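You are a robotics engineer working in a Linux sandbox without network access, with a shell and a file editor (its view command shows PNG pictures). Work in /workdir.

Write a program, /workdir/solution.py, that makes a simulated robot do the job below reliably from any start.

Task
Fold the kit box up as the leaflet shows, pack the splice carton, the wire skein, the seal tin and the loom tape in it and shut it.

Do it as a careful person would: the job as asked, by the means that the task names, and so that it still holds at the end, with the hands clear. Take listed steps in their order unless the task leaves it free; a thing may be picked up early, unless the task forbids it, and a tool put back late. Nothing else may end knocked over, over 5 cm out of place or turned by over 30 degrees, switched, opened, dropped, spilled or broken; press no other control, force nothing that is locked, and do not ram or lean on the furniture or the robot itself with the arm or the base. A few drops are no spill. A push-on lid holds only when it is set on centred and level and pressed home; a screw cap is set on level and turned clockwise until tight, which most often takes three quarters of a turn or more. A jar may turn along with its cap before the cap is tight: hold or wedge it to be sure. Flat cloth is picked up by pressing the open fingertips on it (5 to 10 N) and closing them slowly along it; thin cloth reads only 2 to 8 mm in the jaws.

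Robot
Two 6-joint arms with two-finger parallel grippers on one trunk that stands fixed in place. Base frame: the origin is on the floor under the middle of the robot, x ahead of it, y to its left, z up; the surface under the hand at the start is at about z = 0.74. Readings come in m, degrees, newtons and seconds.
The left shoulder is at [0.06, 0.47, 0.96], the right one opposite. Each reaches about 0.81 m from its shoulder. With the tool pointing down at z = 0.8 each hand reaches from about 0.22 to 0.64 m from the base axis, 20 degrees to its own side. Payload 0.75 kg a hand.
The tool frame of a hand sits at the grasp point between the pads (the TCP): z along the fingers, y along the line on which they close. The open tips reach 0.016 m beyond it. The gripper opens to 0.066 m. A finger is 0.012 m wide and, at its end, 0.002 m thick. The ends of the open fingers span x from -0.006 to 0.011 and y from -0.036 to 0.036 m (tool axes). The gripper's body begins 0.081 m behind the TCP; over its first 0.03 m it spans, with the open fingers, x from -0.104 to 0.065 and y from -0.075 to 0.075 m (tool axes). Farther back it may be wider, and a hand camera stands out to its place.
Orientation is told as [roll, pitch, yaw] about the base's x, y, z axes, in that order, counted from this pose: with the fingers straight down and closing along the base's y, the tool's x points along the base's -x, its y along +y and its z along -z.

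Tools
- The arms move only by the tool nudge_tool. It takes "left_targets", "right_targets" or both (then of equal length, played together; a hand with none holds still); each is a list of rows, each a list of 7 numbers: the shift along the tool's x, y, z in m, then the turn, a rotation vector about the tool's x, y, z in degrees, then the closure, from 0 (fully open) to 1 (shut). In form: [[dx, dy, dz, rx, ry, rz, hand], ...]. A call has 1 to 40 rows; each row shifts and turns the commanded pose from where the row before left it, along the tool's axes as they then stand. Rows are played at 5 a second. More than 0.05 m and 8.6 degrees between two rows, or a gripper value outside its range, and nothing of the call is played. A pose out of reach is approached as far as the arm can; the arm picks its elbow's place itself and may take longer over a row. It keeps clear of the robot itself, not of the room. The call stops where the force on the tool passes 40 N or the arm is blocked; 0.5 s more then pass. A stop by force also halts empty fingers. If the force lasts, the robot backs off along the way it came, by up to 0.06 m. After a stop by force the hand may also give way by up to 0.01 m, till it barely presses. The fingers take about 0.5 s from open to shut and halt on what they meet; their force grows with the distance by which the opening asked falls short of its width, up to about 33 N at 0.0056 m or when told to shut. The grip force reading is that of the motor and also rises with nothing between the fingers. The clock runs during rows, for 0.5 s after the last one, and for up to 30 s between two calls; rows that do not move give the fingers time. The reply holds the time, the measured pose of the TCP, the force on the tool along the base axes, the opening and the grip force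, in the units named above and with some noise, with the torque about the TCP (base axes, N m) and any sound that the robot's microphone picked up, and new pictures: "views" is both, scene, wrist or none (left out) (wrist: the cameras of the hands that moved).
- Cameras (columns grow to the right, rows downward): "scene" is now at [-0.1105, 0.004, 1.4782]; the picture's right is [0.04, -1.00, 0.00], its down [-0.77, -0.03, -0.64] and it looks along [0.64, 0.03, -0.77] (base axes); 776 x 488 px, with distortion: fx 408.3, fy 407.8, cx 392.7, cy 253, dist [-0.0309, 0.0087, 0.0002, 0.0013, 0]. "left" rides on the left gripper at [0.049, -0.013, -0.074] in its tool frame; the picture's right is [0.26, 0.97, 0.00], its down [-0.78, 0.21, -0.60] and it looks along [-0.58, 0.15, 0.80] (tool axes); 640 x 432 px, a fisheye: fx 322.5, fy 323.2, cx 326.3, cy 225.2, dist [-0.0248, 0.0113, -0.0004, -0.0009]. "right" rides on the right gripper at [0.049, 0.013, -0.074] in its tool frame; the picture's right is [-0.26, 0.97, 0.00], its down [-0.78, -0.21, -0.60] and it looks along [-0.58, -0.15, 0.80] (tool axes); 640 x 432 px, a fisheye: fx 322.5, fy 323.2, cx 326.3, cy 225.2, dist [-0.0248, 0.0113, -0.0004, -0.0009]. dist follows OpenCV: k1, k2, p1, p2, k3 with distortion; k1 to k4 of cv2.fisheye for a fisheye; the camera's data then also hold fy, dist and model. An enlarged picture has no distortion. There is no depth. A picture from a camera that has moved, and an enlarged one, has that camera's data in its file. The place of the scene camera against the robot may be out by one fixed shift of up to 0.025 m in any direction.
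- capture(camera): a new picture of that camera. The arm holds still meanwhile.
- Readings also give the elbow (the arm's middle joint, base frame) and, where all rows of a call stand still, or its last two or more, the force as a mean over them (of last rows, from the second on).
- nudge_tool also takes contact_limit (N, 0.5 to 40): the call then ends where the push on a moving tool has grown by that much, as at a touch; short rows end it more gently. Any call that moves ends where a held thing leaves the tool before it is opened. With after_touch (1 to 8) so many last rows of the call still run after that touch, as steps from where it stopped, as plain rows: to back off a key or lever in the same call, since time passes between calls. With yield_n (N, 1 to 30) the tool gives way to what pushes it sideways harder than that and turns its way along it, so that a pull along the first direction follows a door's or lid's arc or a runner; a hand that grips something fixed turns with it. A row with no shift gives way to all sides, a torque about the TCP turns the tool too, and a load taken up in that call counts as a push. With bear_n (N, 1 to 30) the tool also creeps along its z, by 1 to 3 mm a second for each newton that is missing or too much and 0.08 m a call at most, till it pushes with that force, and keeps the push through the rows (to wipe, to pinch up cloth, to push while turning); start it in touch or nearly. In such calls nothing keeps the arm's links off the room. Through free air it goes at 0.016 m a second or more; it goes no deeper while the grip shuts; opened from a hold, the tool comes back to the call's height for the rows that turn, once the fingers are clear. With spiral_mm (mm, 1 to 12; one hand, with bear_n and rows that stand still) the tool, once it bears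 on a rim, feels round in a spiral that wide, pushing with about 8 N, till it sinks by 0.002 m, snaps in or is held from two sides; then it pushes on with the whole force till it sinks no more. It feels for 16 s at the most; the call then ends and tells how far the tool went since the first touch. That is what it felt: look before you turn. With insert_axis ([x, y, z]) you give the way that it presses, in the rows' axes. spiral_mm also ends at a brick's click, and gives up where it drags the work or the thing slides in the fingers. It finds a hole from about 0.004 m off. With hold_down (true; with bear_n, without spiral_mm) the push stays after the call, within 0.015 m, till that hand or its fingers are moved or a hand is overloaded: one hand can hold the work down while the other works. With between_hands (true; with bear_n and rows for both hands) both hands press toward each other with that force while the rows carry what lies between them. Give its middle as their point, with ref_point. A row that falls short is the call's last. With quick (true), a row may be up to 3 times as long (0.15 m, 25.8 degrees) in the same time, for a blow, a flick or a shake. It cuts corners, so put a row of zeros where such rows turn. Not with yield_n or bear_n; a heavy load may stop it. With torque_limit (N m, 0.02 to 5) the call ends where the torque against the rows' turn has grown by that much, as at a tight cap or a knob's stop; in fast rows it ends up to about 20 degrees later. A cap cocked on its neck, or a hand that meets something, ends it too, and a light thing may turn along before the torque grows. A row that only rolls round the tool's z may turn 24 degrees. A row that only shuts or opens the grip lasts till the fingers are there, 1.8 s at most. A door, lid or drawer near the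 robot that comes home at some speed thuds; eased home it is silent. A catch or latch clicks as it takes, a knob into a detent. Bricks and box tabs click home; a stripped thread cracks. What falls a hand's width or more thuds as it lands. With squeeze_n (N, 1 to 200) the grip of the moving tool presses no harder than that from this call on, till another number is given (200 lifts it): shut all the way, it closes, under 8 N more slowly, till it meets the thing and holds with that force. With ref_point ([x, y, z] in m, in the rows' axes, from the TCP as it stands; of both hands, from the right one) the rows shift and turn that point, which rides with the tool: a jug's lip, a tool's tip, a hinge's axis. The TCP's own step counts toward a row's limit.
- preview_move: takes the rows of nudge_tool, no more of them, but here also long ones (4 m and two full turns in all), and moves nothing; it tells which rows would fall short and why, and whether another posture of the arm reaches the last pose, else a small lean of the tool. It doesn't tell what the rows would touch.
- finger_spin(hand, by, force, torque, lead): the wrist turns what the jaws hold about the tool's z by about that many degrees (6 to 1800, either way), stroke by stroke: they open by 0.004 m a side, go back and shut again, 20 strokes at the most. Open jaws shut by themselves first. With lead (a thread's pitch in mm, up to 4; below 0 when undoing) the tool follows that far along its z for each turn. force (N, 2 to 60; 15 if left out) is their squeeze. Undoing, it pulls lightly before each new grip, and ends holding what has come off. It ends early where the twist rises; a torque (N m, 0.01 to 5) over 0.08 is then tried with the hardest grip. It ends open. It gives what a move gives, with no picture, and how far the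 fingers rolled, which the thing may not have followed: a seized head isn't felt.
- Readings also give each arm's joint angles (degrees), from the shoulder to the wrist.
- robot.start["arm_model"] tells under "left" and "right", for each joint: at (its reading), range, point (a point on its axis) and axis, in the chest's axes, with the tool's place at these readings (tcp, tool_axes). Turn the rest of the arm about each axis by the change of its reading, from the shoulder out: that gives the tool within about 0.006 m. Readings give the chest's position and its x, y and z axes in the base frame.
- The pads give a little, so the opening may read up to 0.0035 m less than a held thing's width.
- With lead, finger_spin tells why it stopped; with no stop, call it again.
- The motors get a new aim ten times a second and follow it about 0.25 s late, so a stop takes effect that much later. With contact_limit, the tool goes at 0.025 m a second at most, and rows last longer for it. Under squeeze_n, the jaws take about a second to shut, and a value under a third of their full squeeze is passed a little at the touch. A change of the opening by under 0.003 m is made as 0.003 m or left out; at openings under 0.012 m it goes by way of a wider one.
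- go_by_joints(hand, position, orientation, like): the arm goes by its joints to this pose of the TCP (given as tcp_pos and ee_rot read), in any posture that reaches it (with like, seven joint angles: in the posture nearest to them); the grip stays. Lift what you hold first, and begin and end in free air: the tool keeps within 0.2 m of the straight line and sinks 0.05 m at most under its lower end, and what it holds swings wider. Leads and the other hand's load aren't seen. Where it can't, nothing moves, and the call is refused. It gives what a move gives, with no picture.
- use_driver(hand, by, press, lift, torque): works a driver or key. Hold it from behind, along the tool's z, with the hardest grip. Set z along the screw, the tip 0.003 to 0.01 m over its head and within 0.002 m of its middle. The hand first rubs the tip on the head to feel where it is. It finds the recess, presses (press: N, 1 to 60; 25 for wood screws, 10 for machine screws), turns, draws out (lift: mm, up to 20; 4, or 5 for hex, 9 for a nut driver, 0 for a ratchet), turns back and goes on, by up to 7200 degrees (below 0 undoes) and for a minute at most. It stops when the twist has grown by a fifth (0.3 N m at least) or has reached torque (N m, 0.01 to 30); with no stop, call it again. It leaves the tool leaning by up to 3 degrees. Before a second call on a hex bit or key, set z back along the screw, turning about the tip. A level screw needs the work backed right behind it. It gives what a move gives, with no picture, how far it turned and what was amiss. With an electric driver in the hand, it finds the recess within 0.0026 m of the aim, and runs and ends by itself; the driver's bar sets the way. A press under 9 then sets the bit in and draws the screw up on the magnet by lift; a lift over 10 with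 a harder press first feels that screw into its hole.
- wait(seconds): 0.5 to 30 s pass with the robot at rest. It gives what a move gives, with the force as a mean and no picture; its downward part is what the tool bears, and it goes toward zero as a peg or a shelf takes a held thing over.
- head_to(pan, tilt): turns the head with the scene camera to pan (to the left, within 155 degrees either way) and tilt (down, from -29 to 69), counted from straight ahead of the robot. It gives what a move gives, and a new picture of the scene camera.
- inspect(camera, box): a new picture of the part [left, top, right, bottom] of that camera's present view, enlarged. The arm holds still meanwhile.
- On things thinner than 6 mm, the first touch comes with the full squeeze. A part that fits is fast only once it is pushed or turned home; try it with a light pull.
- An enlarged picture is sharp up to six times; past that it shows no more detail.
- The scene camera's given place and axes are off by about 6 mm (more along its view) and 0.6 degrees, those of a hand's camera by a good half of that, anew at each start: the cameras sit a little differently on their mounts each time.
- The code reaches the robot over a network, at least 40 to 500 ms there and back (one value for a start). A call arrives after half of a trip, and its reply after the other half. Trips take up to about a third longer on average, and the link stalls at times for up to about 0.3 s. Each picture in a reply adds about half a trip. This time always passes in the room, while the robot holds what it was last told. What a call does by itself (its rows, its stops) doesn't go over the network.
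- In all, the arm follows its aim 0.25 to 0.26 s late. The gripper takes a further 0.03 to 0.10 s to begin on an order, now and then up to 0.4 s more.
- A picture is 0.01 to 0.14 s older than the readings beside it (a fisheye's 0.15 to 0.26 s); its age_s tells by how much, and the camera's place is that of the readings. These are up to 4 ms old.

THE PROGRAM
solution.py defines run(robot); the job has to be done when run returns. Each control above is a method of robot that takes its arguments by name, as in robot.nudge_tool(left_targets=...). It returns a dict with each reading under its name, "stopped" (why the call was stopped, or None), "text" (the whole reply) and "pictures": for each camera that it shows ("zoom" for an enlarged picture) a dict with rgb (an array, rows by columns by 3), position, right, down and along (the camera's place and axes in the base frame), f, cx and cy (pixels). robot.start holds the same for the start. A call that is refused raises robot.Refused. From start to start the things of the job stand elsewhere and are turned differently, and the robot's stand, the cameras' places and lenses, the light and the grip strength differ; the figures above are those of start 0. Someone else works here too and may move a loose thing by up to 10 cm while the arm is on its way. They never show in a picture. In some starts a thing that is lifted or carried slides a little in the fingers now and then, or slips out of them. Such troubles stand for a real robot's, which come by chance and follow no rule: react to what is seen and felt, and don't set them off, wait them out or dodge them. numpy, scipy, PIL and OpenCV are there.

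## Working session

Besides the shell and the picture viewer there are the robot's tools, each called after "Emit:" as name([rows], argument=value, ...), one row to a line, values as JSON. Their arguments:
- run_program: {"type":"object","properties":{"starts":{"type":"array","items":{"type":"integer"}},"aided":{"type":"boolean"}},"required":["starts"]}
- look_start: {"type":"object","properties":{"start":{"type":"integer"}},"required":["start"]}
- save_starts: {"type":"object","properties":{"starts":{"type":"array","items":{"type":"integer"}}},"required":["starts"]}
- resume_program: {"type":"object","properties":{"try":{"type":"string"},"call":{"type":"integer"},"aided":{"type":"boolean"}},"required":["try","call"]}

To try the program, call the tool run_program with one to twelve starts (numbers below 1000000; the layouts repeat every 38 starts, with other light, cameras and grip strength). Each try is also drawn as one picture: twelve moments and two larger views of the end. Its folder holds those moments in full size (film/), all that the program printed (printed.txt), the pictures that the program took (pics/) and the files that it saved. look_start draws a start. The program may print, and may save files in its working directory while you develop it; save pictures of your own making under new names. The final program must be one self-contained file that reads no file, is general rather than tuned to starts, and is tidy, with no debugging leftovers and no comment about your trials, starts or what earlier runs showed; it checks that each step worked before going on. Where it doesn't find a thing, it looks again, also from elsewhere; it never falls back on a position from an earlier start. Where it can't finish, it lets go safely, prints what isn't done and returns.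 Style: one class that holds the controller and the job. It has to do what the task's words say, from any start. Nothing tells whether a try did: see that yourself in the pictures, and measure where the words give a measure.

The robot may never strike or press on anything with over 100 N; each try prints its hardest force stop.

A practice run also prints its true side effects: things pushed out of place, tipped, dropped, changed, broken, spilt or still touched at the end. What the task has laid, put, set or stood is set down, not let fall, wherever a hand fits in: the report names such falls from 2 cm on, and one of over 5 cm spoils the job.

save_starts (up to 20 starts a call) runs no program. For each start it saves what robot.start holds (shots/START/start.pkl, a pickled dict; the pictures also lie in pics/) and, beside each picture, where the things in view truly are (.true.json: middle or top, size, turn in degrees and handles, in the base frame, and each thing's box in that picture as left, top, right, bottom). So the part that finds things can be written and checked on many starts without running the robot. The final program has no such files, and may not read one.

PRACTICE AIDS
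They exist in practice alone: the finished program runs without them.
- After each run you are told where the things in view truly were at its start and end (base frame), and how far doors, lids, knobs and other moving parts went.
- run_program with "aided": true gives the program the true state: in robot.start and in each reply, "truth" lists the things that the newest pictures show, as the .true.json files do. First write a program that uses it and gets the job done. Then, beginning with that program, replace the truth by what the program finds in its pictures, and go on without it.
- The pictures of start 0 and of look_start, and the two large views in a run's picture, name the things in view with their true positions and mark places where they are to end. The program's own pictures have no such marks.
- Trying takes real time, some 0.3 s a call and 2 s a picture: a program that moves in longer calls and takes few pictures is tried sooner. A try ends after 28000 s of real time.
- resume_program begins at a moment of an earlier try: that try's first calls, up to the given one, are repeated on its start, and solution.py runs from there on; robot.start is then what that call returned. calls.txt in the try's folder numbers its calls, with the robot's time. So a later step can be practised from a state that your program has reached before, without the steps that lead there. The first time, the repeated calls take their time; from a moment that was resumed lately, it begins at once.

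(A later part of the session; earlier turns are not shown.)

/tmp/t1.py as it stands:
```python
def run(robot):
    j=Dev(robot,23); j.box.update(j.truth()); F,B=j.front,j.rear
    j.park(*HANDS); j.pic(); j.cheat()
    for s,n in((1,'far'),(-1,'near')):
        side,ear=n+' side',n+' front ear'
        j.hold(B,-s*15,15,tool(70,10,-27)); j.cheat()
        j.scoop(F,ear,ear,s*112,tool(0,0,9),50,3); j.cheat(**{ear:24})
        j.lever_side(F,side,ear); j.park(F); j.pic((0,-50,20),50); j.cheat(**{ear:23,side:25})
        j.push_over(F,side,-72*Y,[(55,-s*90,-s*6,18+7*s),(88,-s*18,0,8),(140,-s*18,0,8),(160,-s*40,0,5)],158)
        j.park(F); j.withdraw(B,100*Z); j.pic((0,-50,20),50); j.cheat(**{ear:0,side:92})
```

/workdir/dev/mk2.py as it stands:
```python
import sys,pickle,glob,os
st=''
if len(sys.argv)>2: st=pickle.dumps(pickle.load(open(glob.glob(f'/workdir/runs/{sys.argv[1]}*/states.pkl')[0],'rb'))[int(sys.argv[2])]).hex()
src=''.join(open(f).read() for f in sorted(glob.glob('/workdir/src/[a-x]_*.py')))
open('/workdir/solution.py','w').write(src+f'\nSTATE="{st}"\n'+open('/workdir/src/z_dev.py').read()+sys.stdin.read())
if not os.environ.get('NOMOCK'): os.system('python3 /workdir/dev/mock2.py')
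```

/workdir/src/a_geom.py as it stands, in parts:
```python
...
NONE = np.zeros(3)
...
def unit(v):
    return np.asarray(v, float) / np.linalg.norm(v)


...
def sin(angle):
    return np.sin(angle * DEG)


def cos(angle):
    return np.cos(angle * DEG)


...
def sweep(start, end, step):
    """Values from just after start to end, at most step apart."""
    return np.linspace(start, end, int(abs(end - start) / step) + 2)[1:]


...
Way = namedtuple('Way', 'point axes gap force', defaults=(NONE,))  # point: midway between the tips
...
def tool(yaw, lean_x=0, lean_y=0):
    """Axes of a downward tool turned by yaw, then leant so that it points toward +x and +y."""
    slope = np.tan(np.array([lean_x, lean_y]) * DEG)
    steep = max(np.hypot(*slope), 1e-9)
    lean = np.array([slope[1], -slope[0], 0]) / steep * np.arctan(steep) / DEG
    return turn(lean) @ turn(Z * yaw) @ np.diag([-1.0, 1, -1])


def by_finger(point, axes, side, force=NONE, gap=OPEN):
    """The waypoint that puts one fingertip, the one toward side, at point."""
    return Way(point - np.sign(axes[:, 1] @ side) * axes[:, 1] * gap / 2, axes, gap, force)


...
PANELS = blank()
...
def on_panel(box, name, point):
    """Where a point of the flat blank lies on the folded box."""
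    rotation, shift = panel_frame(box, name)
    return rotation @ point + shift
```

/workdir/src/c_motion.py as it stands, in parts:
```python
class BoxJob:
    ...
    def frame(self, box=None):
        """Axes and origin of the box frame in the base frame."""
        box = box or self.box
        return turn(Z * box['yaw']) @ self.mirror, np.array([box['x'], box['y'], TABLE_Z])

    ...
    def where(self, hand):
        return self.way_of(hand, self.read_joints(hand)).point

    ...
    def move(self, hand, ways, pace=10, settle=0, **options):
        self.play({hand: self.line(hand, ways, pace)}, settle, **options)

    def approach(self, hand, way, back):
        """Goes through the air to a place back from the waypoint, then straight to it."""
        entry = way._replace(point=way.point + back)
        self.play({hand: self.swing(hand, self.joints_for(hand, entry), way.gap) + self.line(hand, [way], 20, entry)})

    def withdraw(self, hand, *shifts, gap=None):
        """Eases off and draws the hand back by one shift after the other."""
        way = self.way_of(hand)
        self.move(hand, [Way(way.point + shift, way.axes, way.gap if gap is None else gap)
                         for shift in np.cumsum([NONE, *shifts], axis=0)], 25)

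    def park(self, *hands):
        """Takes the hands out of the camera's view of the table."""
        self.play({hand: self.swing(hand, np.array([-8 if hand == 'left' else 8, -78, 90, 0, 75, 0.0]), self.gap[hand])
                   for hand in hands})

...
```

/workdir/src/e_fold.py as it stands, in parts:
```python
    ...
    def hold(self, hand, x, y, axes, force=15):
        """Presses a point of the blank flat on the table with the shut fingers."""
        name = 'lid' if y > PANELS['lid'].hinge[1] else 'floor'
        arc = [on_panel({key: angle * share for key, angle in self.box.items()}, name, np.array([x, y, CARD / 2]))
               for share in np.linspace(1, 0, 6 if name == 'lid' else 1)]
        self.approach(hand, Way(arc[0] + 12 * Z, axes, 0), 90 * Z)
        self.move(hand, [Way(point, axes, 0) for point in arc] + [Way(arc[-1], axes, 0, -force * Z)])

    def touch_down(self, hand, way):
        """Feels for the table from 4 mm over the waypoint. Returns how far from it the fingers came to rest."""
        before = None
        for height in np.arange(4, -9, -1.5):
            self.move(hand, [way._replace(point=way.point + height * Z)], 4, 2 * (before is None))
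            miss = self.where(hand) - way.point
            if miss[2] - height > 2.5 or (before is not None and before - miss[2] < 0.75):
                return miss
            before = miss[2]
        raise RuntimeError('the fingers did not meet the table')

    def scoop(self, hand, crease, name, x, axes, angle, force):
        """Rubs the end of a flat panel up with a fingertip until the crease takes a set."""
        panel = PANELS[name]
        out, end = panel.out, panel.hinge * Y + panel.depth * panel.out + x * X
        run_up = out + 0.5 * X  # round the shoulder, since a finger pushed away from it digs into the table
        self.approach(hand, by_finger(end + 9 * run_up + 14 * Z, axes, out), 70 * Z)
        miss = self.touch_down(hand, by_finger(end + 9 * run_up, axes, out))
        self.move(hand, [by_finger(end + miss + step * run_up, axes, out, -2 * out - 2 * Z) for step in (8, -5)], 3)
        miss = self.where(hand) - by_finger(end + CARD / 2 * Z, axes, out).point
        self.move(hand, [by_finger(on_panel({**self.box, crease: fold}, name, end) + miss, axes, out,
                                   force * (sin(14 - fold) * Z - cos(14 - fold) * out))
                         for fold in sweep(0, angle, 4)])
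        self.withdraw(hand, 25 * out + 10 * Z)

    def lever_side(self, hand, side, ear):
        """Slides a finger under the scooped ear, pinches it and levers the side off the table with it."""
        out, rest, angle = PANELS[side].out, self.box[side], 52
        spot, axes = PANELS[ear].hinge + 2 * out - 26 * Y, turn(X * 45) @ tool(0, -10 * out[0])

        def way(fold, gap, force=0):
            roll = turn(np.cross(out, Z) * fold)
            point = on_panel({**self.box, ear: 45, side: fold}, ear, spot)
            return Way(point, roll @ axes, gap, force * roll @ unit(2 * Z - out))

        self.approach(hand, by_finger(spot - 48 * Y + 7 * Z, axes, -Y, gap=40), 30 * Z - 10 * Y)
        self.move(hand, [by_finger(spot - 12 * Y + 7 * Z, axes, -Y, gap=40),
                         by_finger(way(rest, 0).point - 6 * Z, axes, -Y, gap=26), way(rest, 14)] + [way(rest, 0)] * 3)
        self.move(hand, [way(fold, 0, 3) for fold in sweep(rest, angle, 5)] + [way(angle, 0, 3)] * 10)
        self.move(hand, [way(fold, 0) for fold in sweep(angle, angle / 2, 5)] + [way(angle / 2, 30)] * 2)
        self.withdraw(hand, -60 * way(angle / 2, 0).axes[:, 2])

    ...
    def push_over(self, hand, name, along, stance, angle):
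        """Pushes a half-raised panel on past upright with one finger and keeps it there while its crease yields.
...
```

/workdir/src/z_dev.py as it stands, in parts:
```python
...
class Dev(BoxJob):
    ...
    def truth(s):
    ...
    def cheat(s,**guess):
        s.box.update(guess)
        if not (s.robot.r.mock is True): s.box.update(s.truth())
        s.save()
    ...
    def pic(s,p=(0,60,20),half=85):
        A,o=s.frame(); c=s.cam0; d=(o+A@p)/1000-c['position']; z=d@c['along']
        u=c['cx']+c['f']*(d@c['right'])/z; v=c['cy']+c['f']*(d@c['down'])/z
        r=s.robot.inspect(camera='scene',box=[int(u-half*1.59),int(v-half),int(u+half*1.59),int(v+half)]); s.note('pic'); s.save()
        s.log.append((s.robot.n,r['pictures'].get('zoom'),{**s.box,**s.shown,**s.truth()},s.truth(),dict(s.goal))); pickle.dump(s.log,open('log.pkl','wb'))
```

```bash
cd /workdir; head -7 runs/036_start23/printed.txt; sed -n '/^def run/,$p' runs/023_start23/solution.py; cat runs/023_start23/printed.txt | cut -c1-130
```

```text
2 pic | X=432 Y=-57 YA=-1
4 hold l -15,15,1 e0,0,-2 F3,-5,20 g0.0 | 
6 touch_ r 117,-128,8 e0,0,-1 F0,-2,6 g66.1 | 
7 touch_ r 117,-128,8 e1,0,0 F-1,-1,8 g66.1 | 
8 scoop r 118,-129,7 e8,-14,0 F-6,-10,11 g66.1 | 
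9 scoop r 108,-98,42 e-11,9,-11 F-3,-2,0 g66.1 | 
12 lever_ r 118,-113,19 e0,-1,-1 F1,0,-1 g0.0 | 
def run(robot):
    c=E(robot); l,r=H
    fy=-33; x=114
    c.do('up',1,left=c.L(l,[[60,20,15],[40,0,15],[40,0,8]],tool(60,10,-35)))
    c.do('press',0,left=c.L(l,[[40,0,2]]*2,F=[[0,0,0],[0,0,-15]]))
    c.setbox()
    def F(a,n,t): return [0,n*np.cos(a*DEG)+t*np.sin(a*DEG),-n*np.sin(a*DEG)+t*np.cos(a*DEG)]
    c.do('down',0,right=c.L(r,[x,-158,4],fy=fy,F=[0,0,-1]),fy=fy); z0=c.fkb(r,fy=fy)[0][2]
    c.do('in',0,right=c.L(r,[x,-150,z0],fy=fy,F=[0,5,-1]),fy=fy); p0=c.fkb(r,fy=fy)[0]
    arc=lambda a,rad=59.3:[x,p0[1]+59.3-rad*np.cos(a*DEG),p0[2]+rad*np.sin(a*DEG)]
    for a in (8,16,24,32,40,48,56):
        c.do(f'lift{a}',0,right=c.L(r,arc(a),fy=fy,F=F(a,5,min(1,a/15))),fy=fy)
    c.do('back',0,right=c.L(r,[arc(56),arc(52,75),arc(35,85)],fy=fy),fy=fy)
    e=c.ang['FEf']; c.setbox()
    if e<10: return
    e=42
    def pose(s,e,rad,b):
        Rs=rot(Y,-s); d=np.array([0,-np.cos(e*DEG),np.sin(e*DEG)]); n=Rs@[0,np.sin(e*DEG),np.cos(e*DEG)]
        p=np.array([91.5,0,1.4])+Rs@(np.array([33,-93.2,0])+rad*d); b=np.array(b,float); b=unit(b-n*(b@n))
        return p,frame(-b,n)
    p,R=pose(0,e,70,[-.2,-.3,1]); c.do('pre',1,right=c.L(r,p,R,0.55))
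    p,R=pose(0,e,28,[-.2,-.3,1]); c.do('on',1,right=c.L(r,p,R,0.55))
    c.do('pinch',0,right=c.L(r,p,R,1),squeeze_n=15)
    c.pic((100,-100,20),45)
    for s in (15,30,50,70,90,110):
        p,R=pose(s,e,28,[-.2,-.3,1]); t=np.cross(p-[91.5,0,1.4],Y); c.do(f's{s}',0,right=c.L(r,p,R,1,F=200*t/(t@t)))
        if s in (50,110): c.pic((100,-100,20),45)
    p,R=pose(95,e,28,[-.2,-.3,1]); c.do('rel',0,right=c.L(r,p,R,1)); c.do('open',0,right=c.L(r,[p,p,p,p+[0,0,40]],R,0.5))
12 up  l [40.4 -0.1  7.9] e[0 0 0] F[-3  2  1] g0 q5=30 |  | [-1  2  2] -1 0
13 press  l [41.  -0.3  1.4] e[ 1  0 -1] F[ 3 -4 23] g0 q5=29 |  | [-1  2  1] -1 0
14 down  r [ 114.4 -160.8    4.3] e[ 0 -3  0] F[-7 -4  6] g66 q5=37 |  | [0 0 1] -1 0
15 in  r [ 112.5 -150.2    4. ] e[-1  0  0] F[ -5 -10   3] g66 q5=37 |  | [-1  0  1] -1 0
16 lift8  r [ 112.7 -149.7    7.4] e[-1  0 -5] F[-1 -6 -2] g66 q5=38 | FEf=4 | [0 0 1] -1 0
17 lift16  r [ 114.2 -147.6   16. ] e[ 0  0 -4] F[ 0 -7 -1] g66 q5=39 | FEf=12 | [0 1 1] -1 0
18 lift24  r [ 114.  -144.5   26. ] e[ 0  1 -2] F[ 1 -6  0] g66 q5=40 | FEf=22 | [0 1 1] -1 0
19 lift32  r [ 114.  -141.5   32.7] e[ 0  0 -3] F[ 1 -6  1] g66 q5=41 | FEf=29 | [0 1 1] -1 0
20 lift40  r [ 114.  -137.5   38.7] e[ 0 -1 -3] F[ 0 -6  2] g66 q5=42 | FEf=36 | [0 1 1] -1 0
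21 lift48  r [ 113.9 -133.2   44.3] e[ 0 -3 -4] F[ 2 -4  2] g66 q5=43 | FEf=43 | [0 1 1] -1 0
22 lift56  r [ 113.9 -126.9   50.2] e[ 0 -3 -3] F[-2 -8  6] g66 q5=43 | FEf=51 | [0 1 1] -1 0
23 back  r [ 113.  -160.6   48.1] e[-1  0 -5] F[ 4  2 -2] g66 q5=43 | FEf=22 | [0 1 1] -1 0
24 pre  r [ 126.9 -145.4   48.7] e[2 0 0] F[1 1 1] g30 q5=43 |  | [0 0 1] -1 0
25 on  r [ 124.7 -114.5   20.9] e[0 0 1] F[-3 -1  2] g30 q5=41 | FEf=3 | [0 0 1] 0 0
26 pinch  r [ 125.9 -114.4   20.5] e[1 0 0] F[-3  0  1] g17 q5=41 | FEf=10 | [0 0 1] 0 0
28 s15  r [ 110.4 -102.    30.2] e[-8 12  2] F[-3 -1  1] g0 q5=48 | FEf=13 | [0 0 1] 0 0
29 s30  r [  96.9 -101.4   29.9] e[-14  13  -4] F[-2  0 -1] g0 q5=52 |  | [0 0 1] 0 0
30 s50  r [  82.  -101.5   29.8] e[-16  13  -9] F[ 1  0 -2] g0 q5=52 |  | [0 0 1] 0 0
32 s70  r [  66.5 -102.2   28.1] e[-19  12 -11] F[ 3  2 -2] g0 q5=45 |  | [0 0 1] 0 0
33 s90  r [  55.  -107.7   20.5] e[-18   6 -14] F[ 2  1 -2] g0 q5=34 |  | [0 0 1] 0 0
34 s110  r [  48.7 -112.2   15.7] e[-14   2 -10] F[1 0 1] g0 q5=29 |  | [0 0 1] 0 0
36 rel  r [  68.7 -115.8   27.6] e[-1 -2 -5] F[ 0 -1 -2] g0 q5=32 |  | [0 0 1] 0 0
37 open  r [  69.3 -114.6   69. ] e[-1 -1 -4] F[ 1  0 -1] g33 q5=37 |  | [0 0 1] 0 0
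```

```bash
cd /workdir; python3 - <<'E'
p='src/e_fold.py'; s=open(p).read()
a=s.index("        self.move(hand, [by_finger(end + miss + step"); b=s.index("        self.move(hand, [by_finger(on_panel({**self.box, crease")
s=s[:a]+'''        self.move(hand, [by_finger(end + miss + 9 * run_up, axes, out, -5 * Z)]
                  + [by_finger(end + miss, axes, out, lift * Z - force * out) for lift in sweep(-5, 2, 0.45)], 5)
        miss[:2] = (self.where(hand) - by_finger(end, axes, out).point)[:2]
'''+s[b:]
s=s.replace("np.arange(4, -9, -1.5)","np.arange(5, -9, -1.5)").replace("from 4 mm","from 5 mm")
open(p,'w').write(s)
E
sed -i 's/tool(0,0,9),50,3); j.cheat(\*\*{ear:24})/tool(0,0,15),52,4.5); j.cheat(**{ear:24}); assert j.box[ear]>10/' /tmp/t1.py; python3 dev/mk2.py 036 4 < <(sed '2s/j.box.update(j.truth()); //;3d;s/j.hold(B\(.*\)); j.cheat()/s<0 and j.hold(B\1); j.cheat()/' /tmp/t1.py)
```

```text
mock okWARN 42 ['lever_side', 'move'] {'table': 9}  [array([ 23., -37.,  95.,  60.,  68.,   4.])]
WARN 52 ['push_over', 'move'] {'hh': 15}  [array([ 43., -43.,  85.,   2.,  47.,   4.])]
```

Emit:
resume_program(try="runs/036_start23", call=4, aided=true)

```text
start 23: the program crashed; ended at 89 s after 34 calls; force stops 0; side effects: rk box is still touched; picture: runs/037_start23/film.png
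truly, at the start (base frame, m): kit box middle [0.432, -0.057, 0.741], turned -1.0 degrees; splice carton middle [0.453, -0.357, 0.75], turned 33.0 degrees; kit box inside top [0.432, -0.056, 0.743], turned -1.0 degrees; wire skein middle [0.481, 0.477, 0.749], turned 26.0 degrees; seal tin middle [0.55, -0.429, 0.749], turned 114.0 degrees; loom tape middle [0.636, -0.446, 0.749], turned 163.0 degrees; kit box left back ear middle [0.319, 0.066, 0.741], turned to 0.0 degrees (shut 90.0, open 0.0); kit box back wall middle [0.435, 0.063, 0.741], turned to -0.0 degrees (shut 90.0, open 0.0); kit box left side middle [0.316, -0.054, 0.741], turned to 0.0 degrees (shut 90.0, open 0.0); kit box inner wall middle [0.427, -0.232, 0.741], turned to 0.0 degrees (shut 90.0, open 0.0); kit box left lid wing middle [0.332, 0.185, 0.741], turned to 0.0 degrees (shut 90.0, open 0.0); kit box wall top middle [0.428, -0.206, 0.741], turned to -0.0 degrees (shut 90.0, open 0.0); kit box lid middle [0.438, 0.179, 0.741], turned to 0.0 degrees (shut 90.0, open 0.0); kit box left front ear middle [0.313, -0.177, 0.741], turned to -0.0 degrees (shut 90.0, open 0.0); kit box front wall middle [0.429, -0.178, 0.741], turned to -0.0 degrees (shut 90.0, open 0.0); kit box right back ear middle [0.55, 0.06, 0.741], turned to 0.0 degrees (shut 90.0, open 0.0)
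truly, at the end (base frame, m): kit box middle [0.429, -0.054, 0.741], turned -2.0 degrees; splice carton middle [0.453, -0.357, 0.75], turned 33.0 degrees; kit box inside top [0.429, -0.053, 0.743], turned -2.0 degrees; wire skein middle [0.481, 0.477, 0.749], turned 26.0 degrees; seal tin middle [0.55, -0.429, 0.749], turned 114.0 degrees; loom tape middle [0.636, -0.446, 0.749], turned 163.0 degrees; kit box left front ear middle [0.309, -0.172, 0.742], turned to 1.2 degrees (shut 90.0, open 0.0); kit box right side middle [0.522, -0.058, 0.766], turned to 85.9 degrees (shut 90.0, open 0.0); kit box back wall middle [0.434, 0.066, 0.741], turned to 0.0 degrees (shut 90.0, open 0.0); kit box right back ear middle [0.533, 0.061, 0.765], turned to -11.8 degrees (shut 90.0, open 0.0); kit box front wall middle [0.424, -0.175, 0.742], turned to 0.0 degrees (shut 90.0, open 0.0); kit box wall top middle [0.423, -0.202, 0.742], turned to -0.0 degrees (shut 90.0, open 0.0); kit box left side middle [0.314, -0.05, 0.742], turned to 0.0 degrees (shut 90.0, open 0.0); kit box inner wall middle [0.422, -0.229, 0.742], turned to -0.0 degrees (shut 90.0, open 0.0); kit box left back ear middle [0.319, 0.07, 0.742], turned to 0.0 degrees (shut 90.0, open 0.0); kit box right front ear middle [0.52, -0.18, 0.765], turned to -5.6 degrees (shut 90.0, open 0.0)
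truly, parts that move: kit box left back ear turns from 90 (shut) to 0 (open) degrees: 0 at the start, 0 to 0 on the way, 0 at the end; kit box back wall turns from 90 (shut) to 0 (open) degrees: -0 at the start, -0 to -0 on the way, 0 at the end; kit box left side turns from 90 (shut) to 0 (open) degrees: 0 at the start, 0 to 0 on the way, 0 at the end; kit box inner wall turns from 90 (shut) to 0 (open) degrees: 0 at the start, 0 to 0 on the way, -0 at the end; kit box left lid wing turns from 90 (shut) to 0 (open) degrees: 0 at the start, 0 to 0 on the way, 0 at the end; kit box wall top turns from 90 (shut) to 0 (open) degrees: -0 at the start, -0 to -0 on the way, -0 at the end; kit box lid turns from 90 (shut) to 0 (open) degrees: 0 at the start, 0 to 0 on the way, 0 at the end; kit box left front ear turns from 90 (shut) to 0 (open) degrees: -0 at the start, -0 to 1.2 on the way, 1.2 at the end
6 touch_ r 116,-129,11 e0,0,-2 F0,0,2 g66.1 | 
7 touch_ r 116,-129,11 e0,0,-1 F-2,-1,7 g65.9 | 
8 scoop r 113,-114,13 e1,6,1 F0,-6,-1 g66.1 | Y=-56
9 scoop r 113,-99,51 e0,-7,-8 F-3,-7,4 g66.1 | ffE=42
12 lever_ r 118,-107,22 e0,5,2 F8,5,2 g2.0 | 
13 lever_ r 92,-111,31 e-2,0,-3 F6,2,-3 g1.8 | ffE=45 fS=51
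14 lever_ r 107,-112,26 e-1,-1,-4 F-2,-1,0 g29.9 | ffE=24 fS=25
17 pic | ffE=22
19 push_o r 99,-77,20 e2,-4,-7 F9,2,-3 g56.5 | fS=44
20 push_o r 96,-101,28 e6,-6,-5 F6,0,0 g56.3 | ffE=17 fS=77 X=430
21 push_o r 81,-105,28 e5,-6,-4 F7,-1,4 g56.2 | ffE=-4 fS=112
22 push_o r 70,-104,22 e5,-6,-2 F7,0,6 g56.3 | ffE=-10 fS=136 fbE=-2
23 push_o r 59,-101,20 e13,-7,5 F1,-3,18 g55.8 | ffE=-15 fS=142 fbE=-14
25 push_o r 91,-100,30 e1,-2,-4 F-3,-2,1 g56.0 | ffE=-6 fS=96 fbE=-12
29 pic | fS=86
31 hold l 16,16,1 e1,1,-2 F4,-6,20 g0.0 | 
33 touch_ r -108,-132,12 e-1,-3,-2 F0,0,1 g65.9 | 
34 touch_ r -108,-132,10 e0,-3,-2 F0,-1,5 g65.9 | 
35 touch_ r -108,-132,10 e0,-2,0 F-2,-3,10 g65.9 | 
36 scoop r -108,-119,14 e4,4,3 F-2,-8,0 g66.1 | 
37 scoop r -112,-93,55 e-3,4,-3 F0,-1,-3 g65.9 | 
Traceback (most recent call last):
  File "solution.py", line 480, in run
    j.scoop(F,ear,ear,s*112,tool(0,0,15),52,4.5); j.cheat(**{ear:24}); assert j.box[ear]>10
                                                                              ^^^^^^^^^^^^^
AssertionError
```

```bash
cd /workdir; python3 dev/mk2.py 036 4 <<'E'
def run(robot):
    j=Dev(robot,23); F,B=j.front,j.rear; j.verbose=False; j.cheat()
    def trial(s,lean,tang,force,dist,lift0,lift1,lx=0):
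        ear=('far' if s>0 else 'near')+' front ear'; axes=tool(0,lx,lean); out=-Y; end=np.array([s*111,-152.5,0])
        A,o=j.frame(); t=unit(np.cross(Z,(o+A@end-j.arm[F].shoulder))); d=unit(tang*t+(1-tang)*Y); ru=-d/d[1]
        j.approach(F,by_finger(end+dist*ru+14*Z,axes,out),10*Z)
        miss=j.touch_down(F,by_finger(end+dist*ru,axes,out)); ref=by_finger(end+miss*Z,axes,out).point; txt=f'{s} {lean} {tang} {force} {dist} {lift0} {lift1} z{miss[2]:.1f}'
        def rep():
            p=j.where(F)-ref; return f' | {p[0]:.0f},{p[1]:.0f},{p[2]:.1f} N{j.reading[F+"_wrist_force"][2]:.0f} e{59.3*sin(j.truth().get(ear,np.nan)):.1f}'
        j.move(F,[by_finger(end+miss+dist*ru,axes,out,lift0*Z),by_finger(end+miss,axes,out,lift0*Z+force*d)],4,1); txt+=rep()
        j.move(F,[by_finger(end+miss,axes,out,l*Z+force*d) for l in sweep(lift0,lift1,.45)],5); txt+=rep()
        miss[:2]=(j.where(F)-by_finger(end,axes,out).point)[:2]
        j.move(F,[by_finger(end+miss+z*Z,axes,out,3.5*Y+Z*lift1) for z in (0,1,2,3,5,7,9)],4); txt+=rep()
        j.withdraw(F,-20*Y+10*Z); print(txt)
    for s in (-1,1):
        j.pic((s*110,-120,0),25)
        trial(s,15,1,4,8,-2,0); trial(s,15,1,6,8,0,0.1); trial(s,15,.5,4,8,-2,0); trial(s,15,1,2.5,8,0,1);trial(s,28,1,4,8,-2,0); trial(s,8,1,4,8,-2,0)
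E
```

```text
mock ok
```

Emit:
resume_program(try="runs/036_start23", call=4, aided=true)

```text
start 23: the program ran to its end; ended at 137 s after 88 calls; force stops 0; side effects: rk box is still touched; picture: runs/038_start23/film.png
truly, at the start (base frame, m): kit box middle [0.432, -0.057, 0.741], turned -1.0 degrees; splice carton middle [0.453, -0.357, 0.75], turned 33.0 degrees; kit box inside top [0.432, -0.056, 0.743], turned -1.0 degrees; wire skein middle [0.481, 0.477, 0.749], turned 26.0 degrees; seal tin middle [0.55, -0.429, 0.749], turned 114.0 degrees; loom tape middle [0.636, -0.446, 0.749], turned 163.0 degrees; kit box left back ear middle [0.319, 0.066, 0.741], turned to 0.0 degrees (shut 90.0, open 0.0); kit box back wall middle [0.435, 0.063, 0.741], turned to -0.0 degrees (shut 90.0, open 0.0); kit box left side middle [0.316, -0.054, 0.741], turned to 0.0 degrees (shut 90.0, open 0.0); kit box inner wall middle [0.427, -0.232, 0.741], turned to 0.0 degrees (shut 90.0, open 0.0); kit box left lid wing middle [0.332, 0.185, 0.741], turned to 0.0 degrees (shut 90.0, open 0.0); kit box wall top middle [0.428, -0.206, 0.741], turned to -0.0 degrees (shut 90.0, open 0.0); kit box lid middle [0.438, 0.179, 0.741], turned to 0.0 degrees (shut 90.0, open 0.0); kit box left front ear middle [0.313, -0.177, 0.741], turned to -0.0 degrees (shut 90.0, open 0.0); kit box front wall middle [0.429, -0.178, 0.741], turned to -0.0 degrees (shut 90.0, open 0.0); kit box right back ear middle [0.55, 0.06, 0.741], turned to 0.0 degrees (shut 90.0, open 0.0)
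truly, at the end (base frame, m): kit box middle [0.431, -0.054, 0.741], turned -2.0 degrees; splice carton middle [0.453, -0.357, 0.75], turned 33.0 degrees; kit box inside top [0.431, -0.052, 0.743], turned -2.0 degrees; wire skein middle [0.481, 0.477, 0.749], turned 26.0 degrees; seal tin middle [0.55, -0.429, 0.749], turned 114.0 degrees; loom tape middle [0.636, -0.446, 0.749], turned 163.0 degrees; kit box right front ear middle [0.542, -0.181, 0.742], turned to 1.0 degrees (shut 90.0, open 0.0); kit box back wall middle [0.436, 0.067, 0.741], turned to 0.0 degrees (shut 90.0, open 0.0); kit box left side middle [0.316, -0.049, 0.742], turned to 0.0 degrees (shut 90.0, open 0.0); kit box wall top middle [0.426, -0.202, 0.742], turned to -0.0 degrees (shut 90.0, open 0.0); kit box front wall middle [0.427, -0.174, 0.742], turned to 0.1 degrees (shut 90.0, open 0.0); kit box inner wall middle [0.424, -0.229, 0.742], turned to -0.0 degrees (shut 90.0, open 0.0); kit box right side middle [0.547, -0.058, 0.742], turned to 0.1 degrees (shut 90.0, open 0.0); kit box left back ear middle [0.32, 0.071, 0.742], turned to 0.1 degrees (shut 90.0, open 0.0); kit box right back ear middle [0.551, 0.062, 0.742], turned to 0.1 degrees (shut 90.0, open 0.0); kit box left front ear middle [0.311, -0.172, 0.742], turned to 0.2 degrees (shut 90.0, open 0.0)
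truly, parts that move: kit box left back ear turns from 90 (shut) to 0 (open) degrees: 0 at the start, 0 to 0.1 on the way, 0.1 at the end; kit box back wall turns from 90 (shut) to 0 (open) degrees: -0 at the start, -0 to -0 on the way, 0 at the end; kit box left side turns from 90 (shut) to 0 (open) degrees: 0 at the start, 0 to 0 on the way, 0 at the end; kit box inner wall turns from 90 (shut) to 0 (open) degrees: 0 at the start, 0 to 0 on the way, -0 at the end; kit box left lid wing turns from 90 (shut) to 0 (open) degrees: 0 at the start, 0 to 0 on the way, 0 at the end; kit box wall top turns from 90 (shut) to 0 (open) degrees: -0 at the start, -0 to -0 on the way, -0 at the end; kit box lid turns from 90 (shut) to 0 (open) degrees: 0 at the start, 0 to 0 on the way, 0 at the end; kit box left front ear turns from 90 (shut) to 0 (open) degrees: -0 at the start, -0 to 7.2 on the way, 0.2 at the end
5 pic | 
-1 15 1 4 8 -2 0 z1.6 | 8,-11,-0.1 N16 e0.0 | -3,1,0.5 N-0 e0.2 | -3,1,7.4 N-2 e7.3
-1 15 1 6 8 0 0.1 z1.4 | -7,1,0.4 N3 e0.2 | -7,1,0.4 N2 e0.2 | -7,2,6.9 N-2 e7.0
-1 15 0.5 4 8 -2 0 z1.6 | 2,-13,-0.5 N18 e0.3 | -6,2,1.6 N0 e0.6 | -5,2,6.5 N-2 e6.6
-1 15 1 2.5 8 0 1 z1.5 | -3,-2,0.1 N0 e0.5 | -1,1,1.4 N-1 e0.5 | -0,2,6.1 N-2 e5.6
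-1 28 1 4 8 -2 0 z2.1 | -5,3,-0.1 N4 e0.6 | -6,3,0.0 N-1 e0.8 | -5,3,4.9 N-2 e5.7
-1 8 1 4 8 -2 0 z1.1 | 9,-15,0.0 N16 e0.6 | -8,3,0.9 N-1 e0.8 | -7,3,7.1 N-3 e7.4
50 pic | Y=-56
1 15 1 4 8 -2 0 z2.5 | -6,3,-0.1 N1 e-0.0 | -6,3,0.2 N0 e0.3 | -5,4,3.3 N-2 e3.4
1 15 1 6 8 0 0.1 z2.9 | -7,4,-0.4 N2 e1.0 | -7,4,-0.4 N2 e1.0 | -9,5,0.7 N-1 e2.8
1 15 0.5 4 8 -2 0 z2.3 | -0,-11,0.0 N10 e1.2 | -8,5,1.4 N-0 e2.3 | -10,5,1.7 N-2 e3.3
1 15 1 2.5 8 0 1 z2.6 | 1,-12,-0.0 N5 e1.2 | -8,5,1.6 N-0 e2.8 | -8,6,3.9 N-2 e5.4
1 28 1 4 8 -2 0 z3.6 | -6,6,-0.3 N4 e0.6 | -6,6,0.3 N-0 e1.6 | -8,6,1.5 N-2 e2.6
1 8 1 4 8 -2 0 z2.6 | -6,5,-0.3 N4 e1.2 | -6,6,1.1 N0 e2.5 | -7,6,2.5 N-2 e4.5
```

```bash
cd /workdir; python3 - <<'E'
p='src/e_fold.py'; s=open(p).read()
a=s.index('    def scoop'); b=s.index('    def lever_side')
s=s[:a]+'''    def scoop(self, hand, crease, name, x, axes, angle, force):
        """Rubs the end of a flat panel up with a fingertip until the crease takes a set. The finger slides up
        to the edge on a circle round the shoulder: pushed away from the shoulder, it digs in or rides over."""
        panel, (frame, origin) = PANELS[name], self.frame()
        out, end = panel.out, panel.hinge * Y + panel.depth * panel.out + x * X
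        slide = unit(frame.T @ np.cross(Z, origin + frame @ end - self.arm[hand].shoulder))
        slide *= -np.sign(slide @ out)
        run_up = 9 * slide / (slide @ out)
        self.approach(hand, by_finger(end + run_up + 14 * Z, axes, out), 70 * Z)
        miss = self.touch_down(hand, by_finger(end + run_up, axes, out))
        self.move(hand, [by_finger(end + miss, axes, out, 5 * slide + lift * Z) for lift in sweep(-1, 0.5, 0.3)], 4)
        miss[:2] = (self.where(hand) - by_finger(end, axes, out).point)[:2]
        self.move(hand, [by_finger(end + miss + rise * Z, axes, out, Z / 2 - force * out) for rise in (0, 1, 2, 3, 5)]
                  + [by_finger(on_panel({**self.box, crease: fold}, name, end) + miss, axes, out,
                               force * (sin(20 - fold) * Z - cos(20 - fold) * out)) for fold in sweep(2, angle, 4)])
        self.withdraw(hand, 25 * out + 10 * Z)

'''+s[b:]
s+='''
    def roll_front(self, hand):
        """Stands the scooped front wall up, rolls its inner wall over the ears and squeezes the tabs home.
        One finger leads the inner wall all the way; the other comes to back the front wall."""
        spot, outside = PANELS['inner wall'].hinge - 31 * Y - 2 * Z, PANELS['front wall'].hinge[1] - 2

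        def way(front, top, inner, force, gap=50):
            box = {**self.box, 'front wall': front, 'wall top': top, 'inner wall': inner}
            point = on_panel(box, 'inner wall', spot)
            if front < 90:
                point = on_panel(box, 'inner wall', spot - 14 * Y) - 14 * Z
            lean = 25 * (1 - inner / 90)
            if inner > 0:
                gap = min(gap, (point[1] - outside) / cos(lean))
            return by_finger(point, tool(0, 0, lean), Y, force * (cos(top) * Y - sin(top) * cos(inner) * Z), gap)

        rest = self.box['front wall']
        first = way(rest, 0, 0, 0)
        self.approach(hand, first._replace(point=first.point - 12 * Y), 30 * Z - 10 * Y)
        self.move(hand, [first] + [way(fold, 0, 0, 1.5) for fold in sweep(rest, 90, 8)])
        self.move(hand, [way(90, fold, 0, 3.5) for fold in sweep(0, 45, 10)])
        self.move(hand, [way(90, fold, 0, 3.5) for fold in sweep(45, 90, 10)])
        self.move(hand, [way(90, 90, fold, 3.5) for fold in sweep(0, 40, 12)])
        self.move(hand, [way(90, 90, fold, 3.5) for fold in sweep(40, 75, 12)])
        self.move(hand, [Way(np.array([0, -93.1, 18]), tool(0), 0, -2 * Z)], settle=4)
        self.withdraw(hand, NONE, NONE, 70 * Z, gap=40)
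'''
open(p,'w').write(s)
E
python3 dev/mk2.py 036 4 <<'E'
def run(robot):
    j=Dev(robot,23); F,B=j.front,j.rear
    for s,n in((1,'far'),(-1,'near')):
        side,ear=n+' side',n+' front ear'; j.verbose=s<0
        if s<0: j.hold(B,-s*15,25,tool(70,10,-27))
        j.cheat()
        j.scoop(F,ear,ear,s*111+4,tool(0,0,20),54,4); j.cheat(**{ear:24}); assert j.box[ear]>10
        j.lever_side(F,side,ear); j.cheat(**{ear:23,side:25})
        j.push_over(F,side,-70*Y,[(55,-s*90,-s*6,18+7*s),(88,-s*18,0,8),(120,-s*18,0,8),(145,-s*35,0,5)],148)
        j.withdraw(B,100*Z); j.park(F); j.cheat(**{ear:0,side:86})
    j.park(B); j.pic((0,0,20),60); j.cheat()
E
```

```text
mock okWARN 38 ['lever_side', 'move'] {'table': 9}  [array([ 23., -37.,  95.,  60.,  68.,   4.])]
```

Emit:
resume_program(try="runs/036_start23", call=4, aided=true)

```text
start 23: the program crashed; ended at 17 s after 4 calls; force stops 1, the hardest at 40 N; side effects: none; picture: runs/039_start23/film.png
truly, at the start (base frame, m): kit box middle [0.432, -0.057, 0.741], turned -1.0 degrees; splice carton middle [0.453, -0.357, 0.75], turned 33.0 degrees; kit box inside top [0.432, -0.056, 0.743], turned -1.0 degrees; wire skein middle [0.481, 0.477, 0.749], turned 26.0 degrees; seal tin middle [0.55, -0.429, 0.749], turned 114.0 degrees; loom tape middle [0.636, -0.446, 0.749], turned 163.0 degrees; kit box left back ear middle [0.319, 0.066, 0.741], turned to 0.0 degrees (shut 90.0, open 0.0); kit box back wall middle [0.435, 0.063, 0.741], turned to -0.0 degrees (shut 90.0, open 0.0); kit box left side middle [0.316, -0.054, 0.741], turned to 0.0 degrees (shut 90.0, open 0.0); kit box inner wall middle [0.427, -0.232, 0.741], turned to 0.0 degrees (shut 90.0, open 0.0); kit box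 left lid wing middle [0.332, 0.185, 0.741], turned to 0.0 degrees (shut 90.0, open 0.0); kit box wall top middle [0.428, -0.206, 0.741], turned to -0.0 degrees (shut 90.0, open 0.0); kit box lid middle [0.438, 0.179, 0.741], turned to 0.0 degrees (shut 90.0, open 0.0); kit box left front ear middle [0.313, -0.177, 0.741], turned to -0.0 degrees (shut 90.0, open 0.0); kit box front wall middle [0.429, -0.178, 0.741], turned to -0.0 degrees (shut 90.0, open 0.0); kit box right back ear middle [0.55, 0.06, 0.741], turned to 0.0 degrees (shut 90.0, open 0.0)
truly, at the end (base frame, m): kit box middle [0.43, -0.055, 0.742], turned -1.0 degrees; splice carton middle [0.453, -0.357, 0.75], turned 33.0 degrees; kit box inside top [0.43, -0.053, 0.743], turned -1.0 degrees; wire skein middle [0.481, 0.477, 0.749], turned 26.0 degrees; seal tin middle [0.55, -0.429, 0.749], turned 114.0 degrees; loom tape middle [0.636, -0.446, 0.749], turned 163.0 degrees; kit box right front ear middle [0.543, -0.179, 0.742], turned to 0.1 degrees (shut 90.0, open 0.0); kit box back wall middle [0.432, 0.066, 0.741], turned to -0.0 degrees (shut 90.0, open 0.0); kit box left side middle [0.314, -0.053, 0.742], turned to 0.1 degrees (shut 90.0, open 0.0); kit box front wall middle [0.428, -0.175, 0.742], turned to 0.1 degrees (shut 90.0, open 0.0); kit box wall top middle [0.427, -0.203, 0.742], turned to -0.0 degrees (shut 90.0, open 0.0); kit box inner wall middle [0.427, -0.23, 0.742], turned to -0.0 degrees (shut 90.0, open 0.0); kit box right side middle [0.545, -0.057, 0.742], turned to 0.0 degrees (shut 90.0, open 0.0); kit box left back ear middle [0.316, 0.068, 0.742], turned to 0.1 degrees (shut 90.0, open 0.0); kit box right back ear middle [0.547, 0.064, 0.742], turned to 0.0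 degrees (shut 90.0, open 0.0); kit box left front ear middle [0.312, -0.175, 0.742], turned to 0.0 degrees (shut 90.0, open 0.0)
truly, parts that move: kit box left back ear turns from 90 (shut) to 0 (open) degrees: 0 at the start, 0 to 0.1 on the way, 0.1 at the end; kit box back wall turns from 90 (shut) to 0 (open) degrees: -0 at the start, -0 to -0 on the way, -0 at the end; kit box left side turns from 90 (shut) to 0 (open) degrees: 0 at the start, 0 to 0.1 on the way, 0.1 at the end; kit box inner wall turns from 90 (shut) to 0 (open) degrees: 0 at the start, 0 to 0 on the way, -0 at the end; kit box left lid wing turns from 90 (shut) to 0 (open) degrees: 0 at the start, 0 to 0 on the way, 0 at the end; kit box wall top turns from 90 (shut) to 0 (open) degrees: -0 at the start, -0 to -0 on the way, -0 at the end; kit box lid turns from 90 (shut) to 0 (open) degrees: 0 at the start, 0 to 0 on the way, 0 at the end; kit box left front ear turns from 90 (shut) to 0 (open) degrees: -0 at the start, -0 to -0 on the way, 0 at the end
8 scoop r 114,-115,15 e0,0,0 F2,0,0 g66.1 !!['stops so far: 1, the hardest at 40 N', 'stopped in row 7 (left hand): the force on the tool passed its limit at 40 N (the readings are from after the stop); the commanded pose is now the measured one'] | X=430 Y=-55
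Traceback (most recent call last):
  File "solution.py", line 509, in run
    j.scoop(F,ear,ear,s*111+4,tool(0,0,20),54,4); j.cheat(**{ear:24}); assert j.box[ear]>10
    ~~~~~~~^^^^^^^^^^^^^^^^^^^^^^^^^^^^^^^^^^^^^
  File "solution.py", line 331, in scoop
    self.move(hand, [by_finger(end + miss, axes, out, 5 * slide + lift * Z) for lift in sweep(-1, 0.5, 0.3)], 4)
    ~~~~~~~~~^^^^^^^^^^^^^^^^^^^^^^^^^^^^^^^^^^^^^^^^^^^^^^^^^^^^^^^^^^^^^^^^^^^^^^^^^^^^^^^^^^^^^^^^^^^^^^^^^^^
  File "solution.py", line 279, in move
    self.play({hand: self.line(hand, ways, pace)}, settle, **options)
    ~~~~~~~~~^^^^^^^^^^^^^^^^^^^^^^^^^^^^^^^^^^^^^^^^^^^^^^^^^^^^^^^^
  File "solution.py", line 485, in play
    try: super().play(paths,settle,**kw)
         ~~~~~~~~~~~~^^^^^^^^^^^^^^^^^^^
  File "solution.py", line 276, in play
    raise RuntimeError(f'a move was cut short ({self.reading["stopped"]})')
RuntimeError: a move was cut short (stopped in row 7 (left hand): the force on the tool passed its limit at 40 N (the readings are from after the stop); the commanded pose is now the measured one)
```

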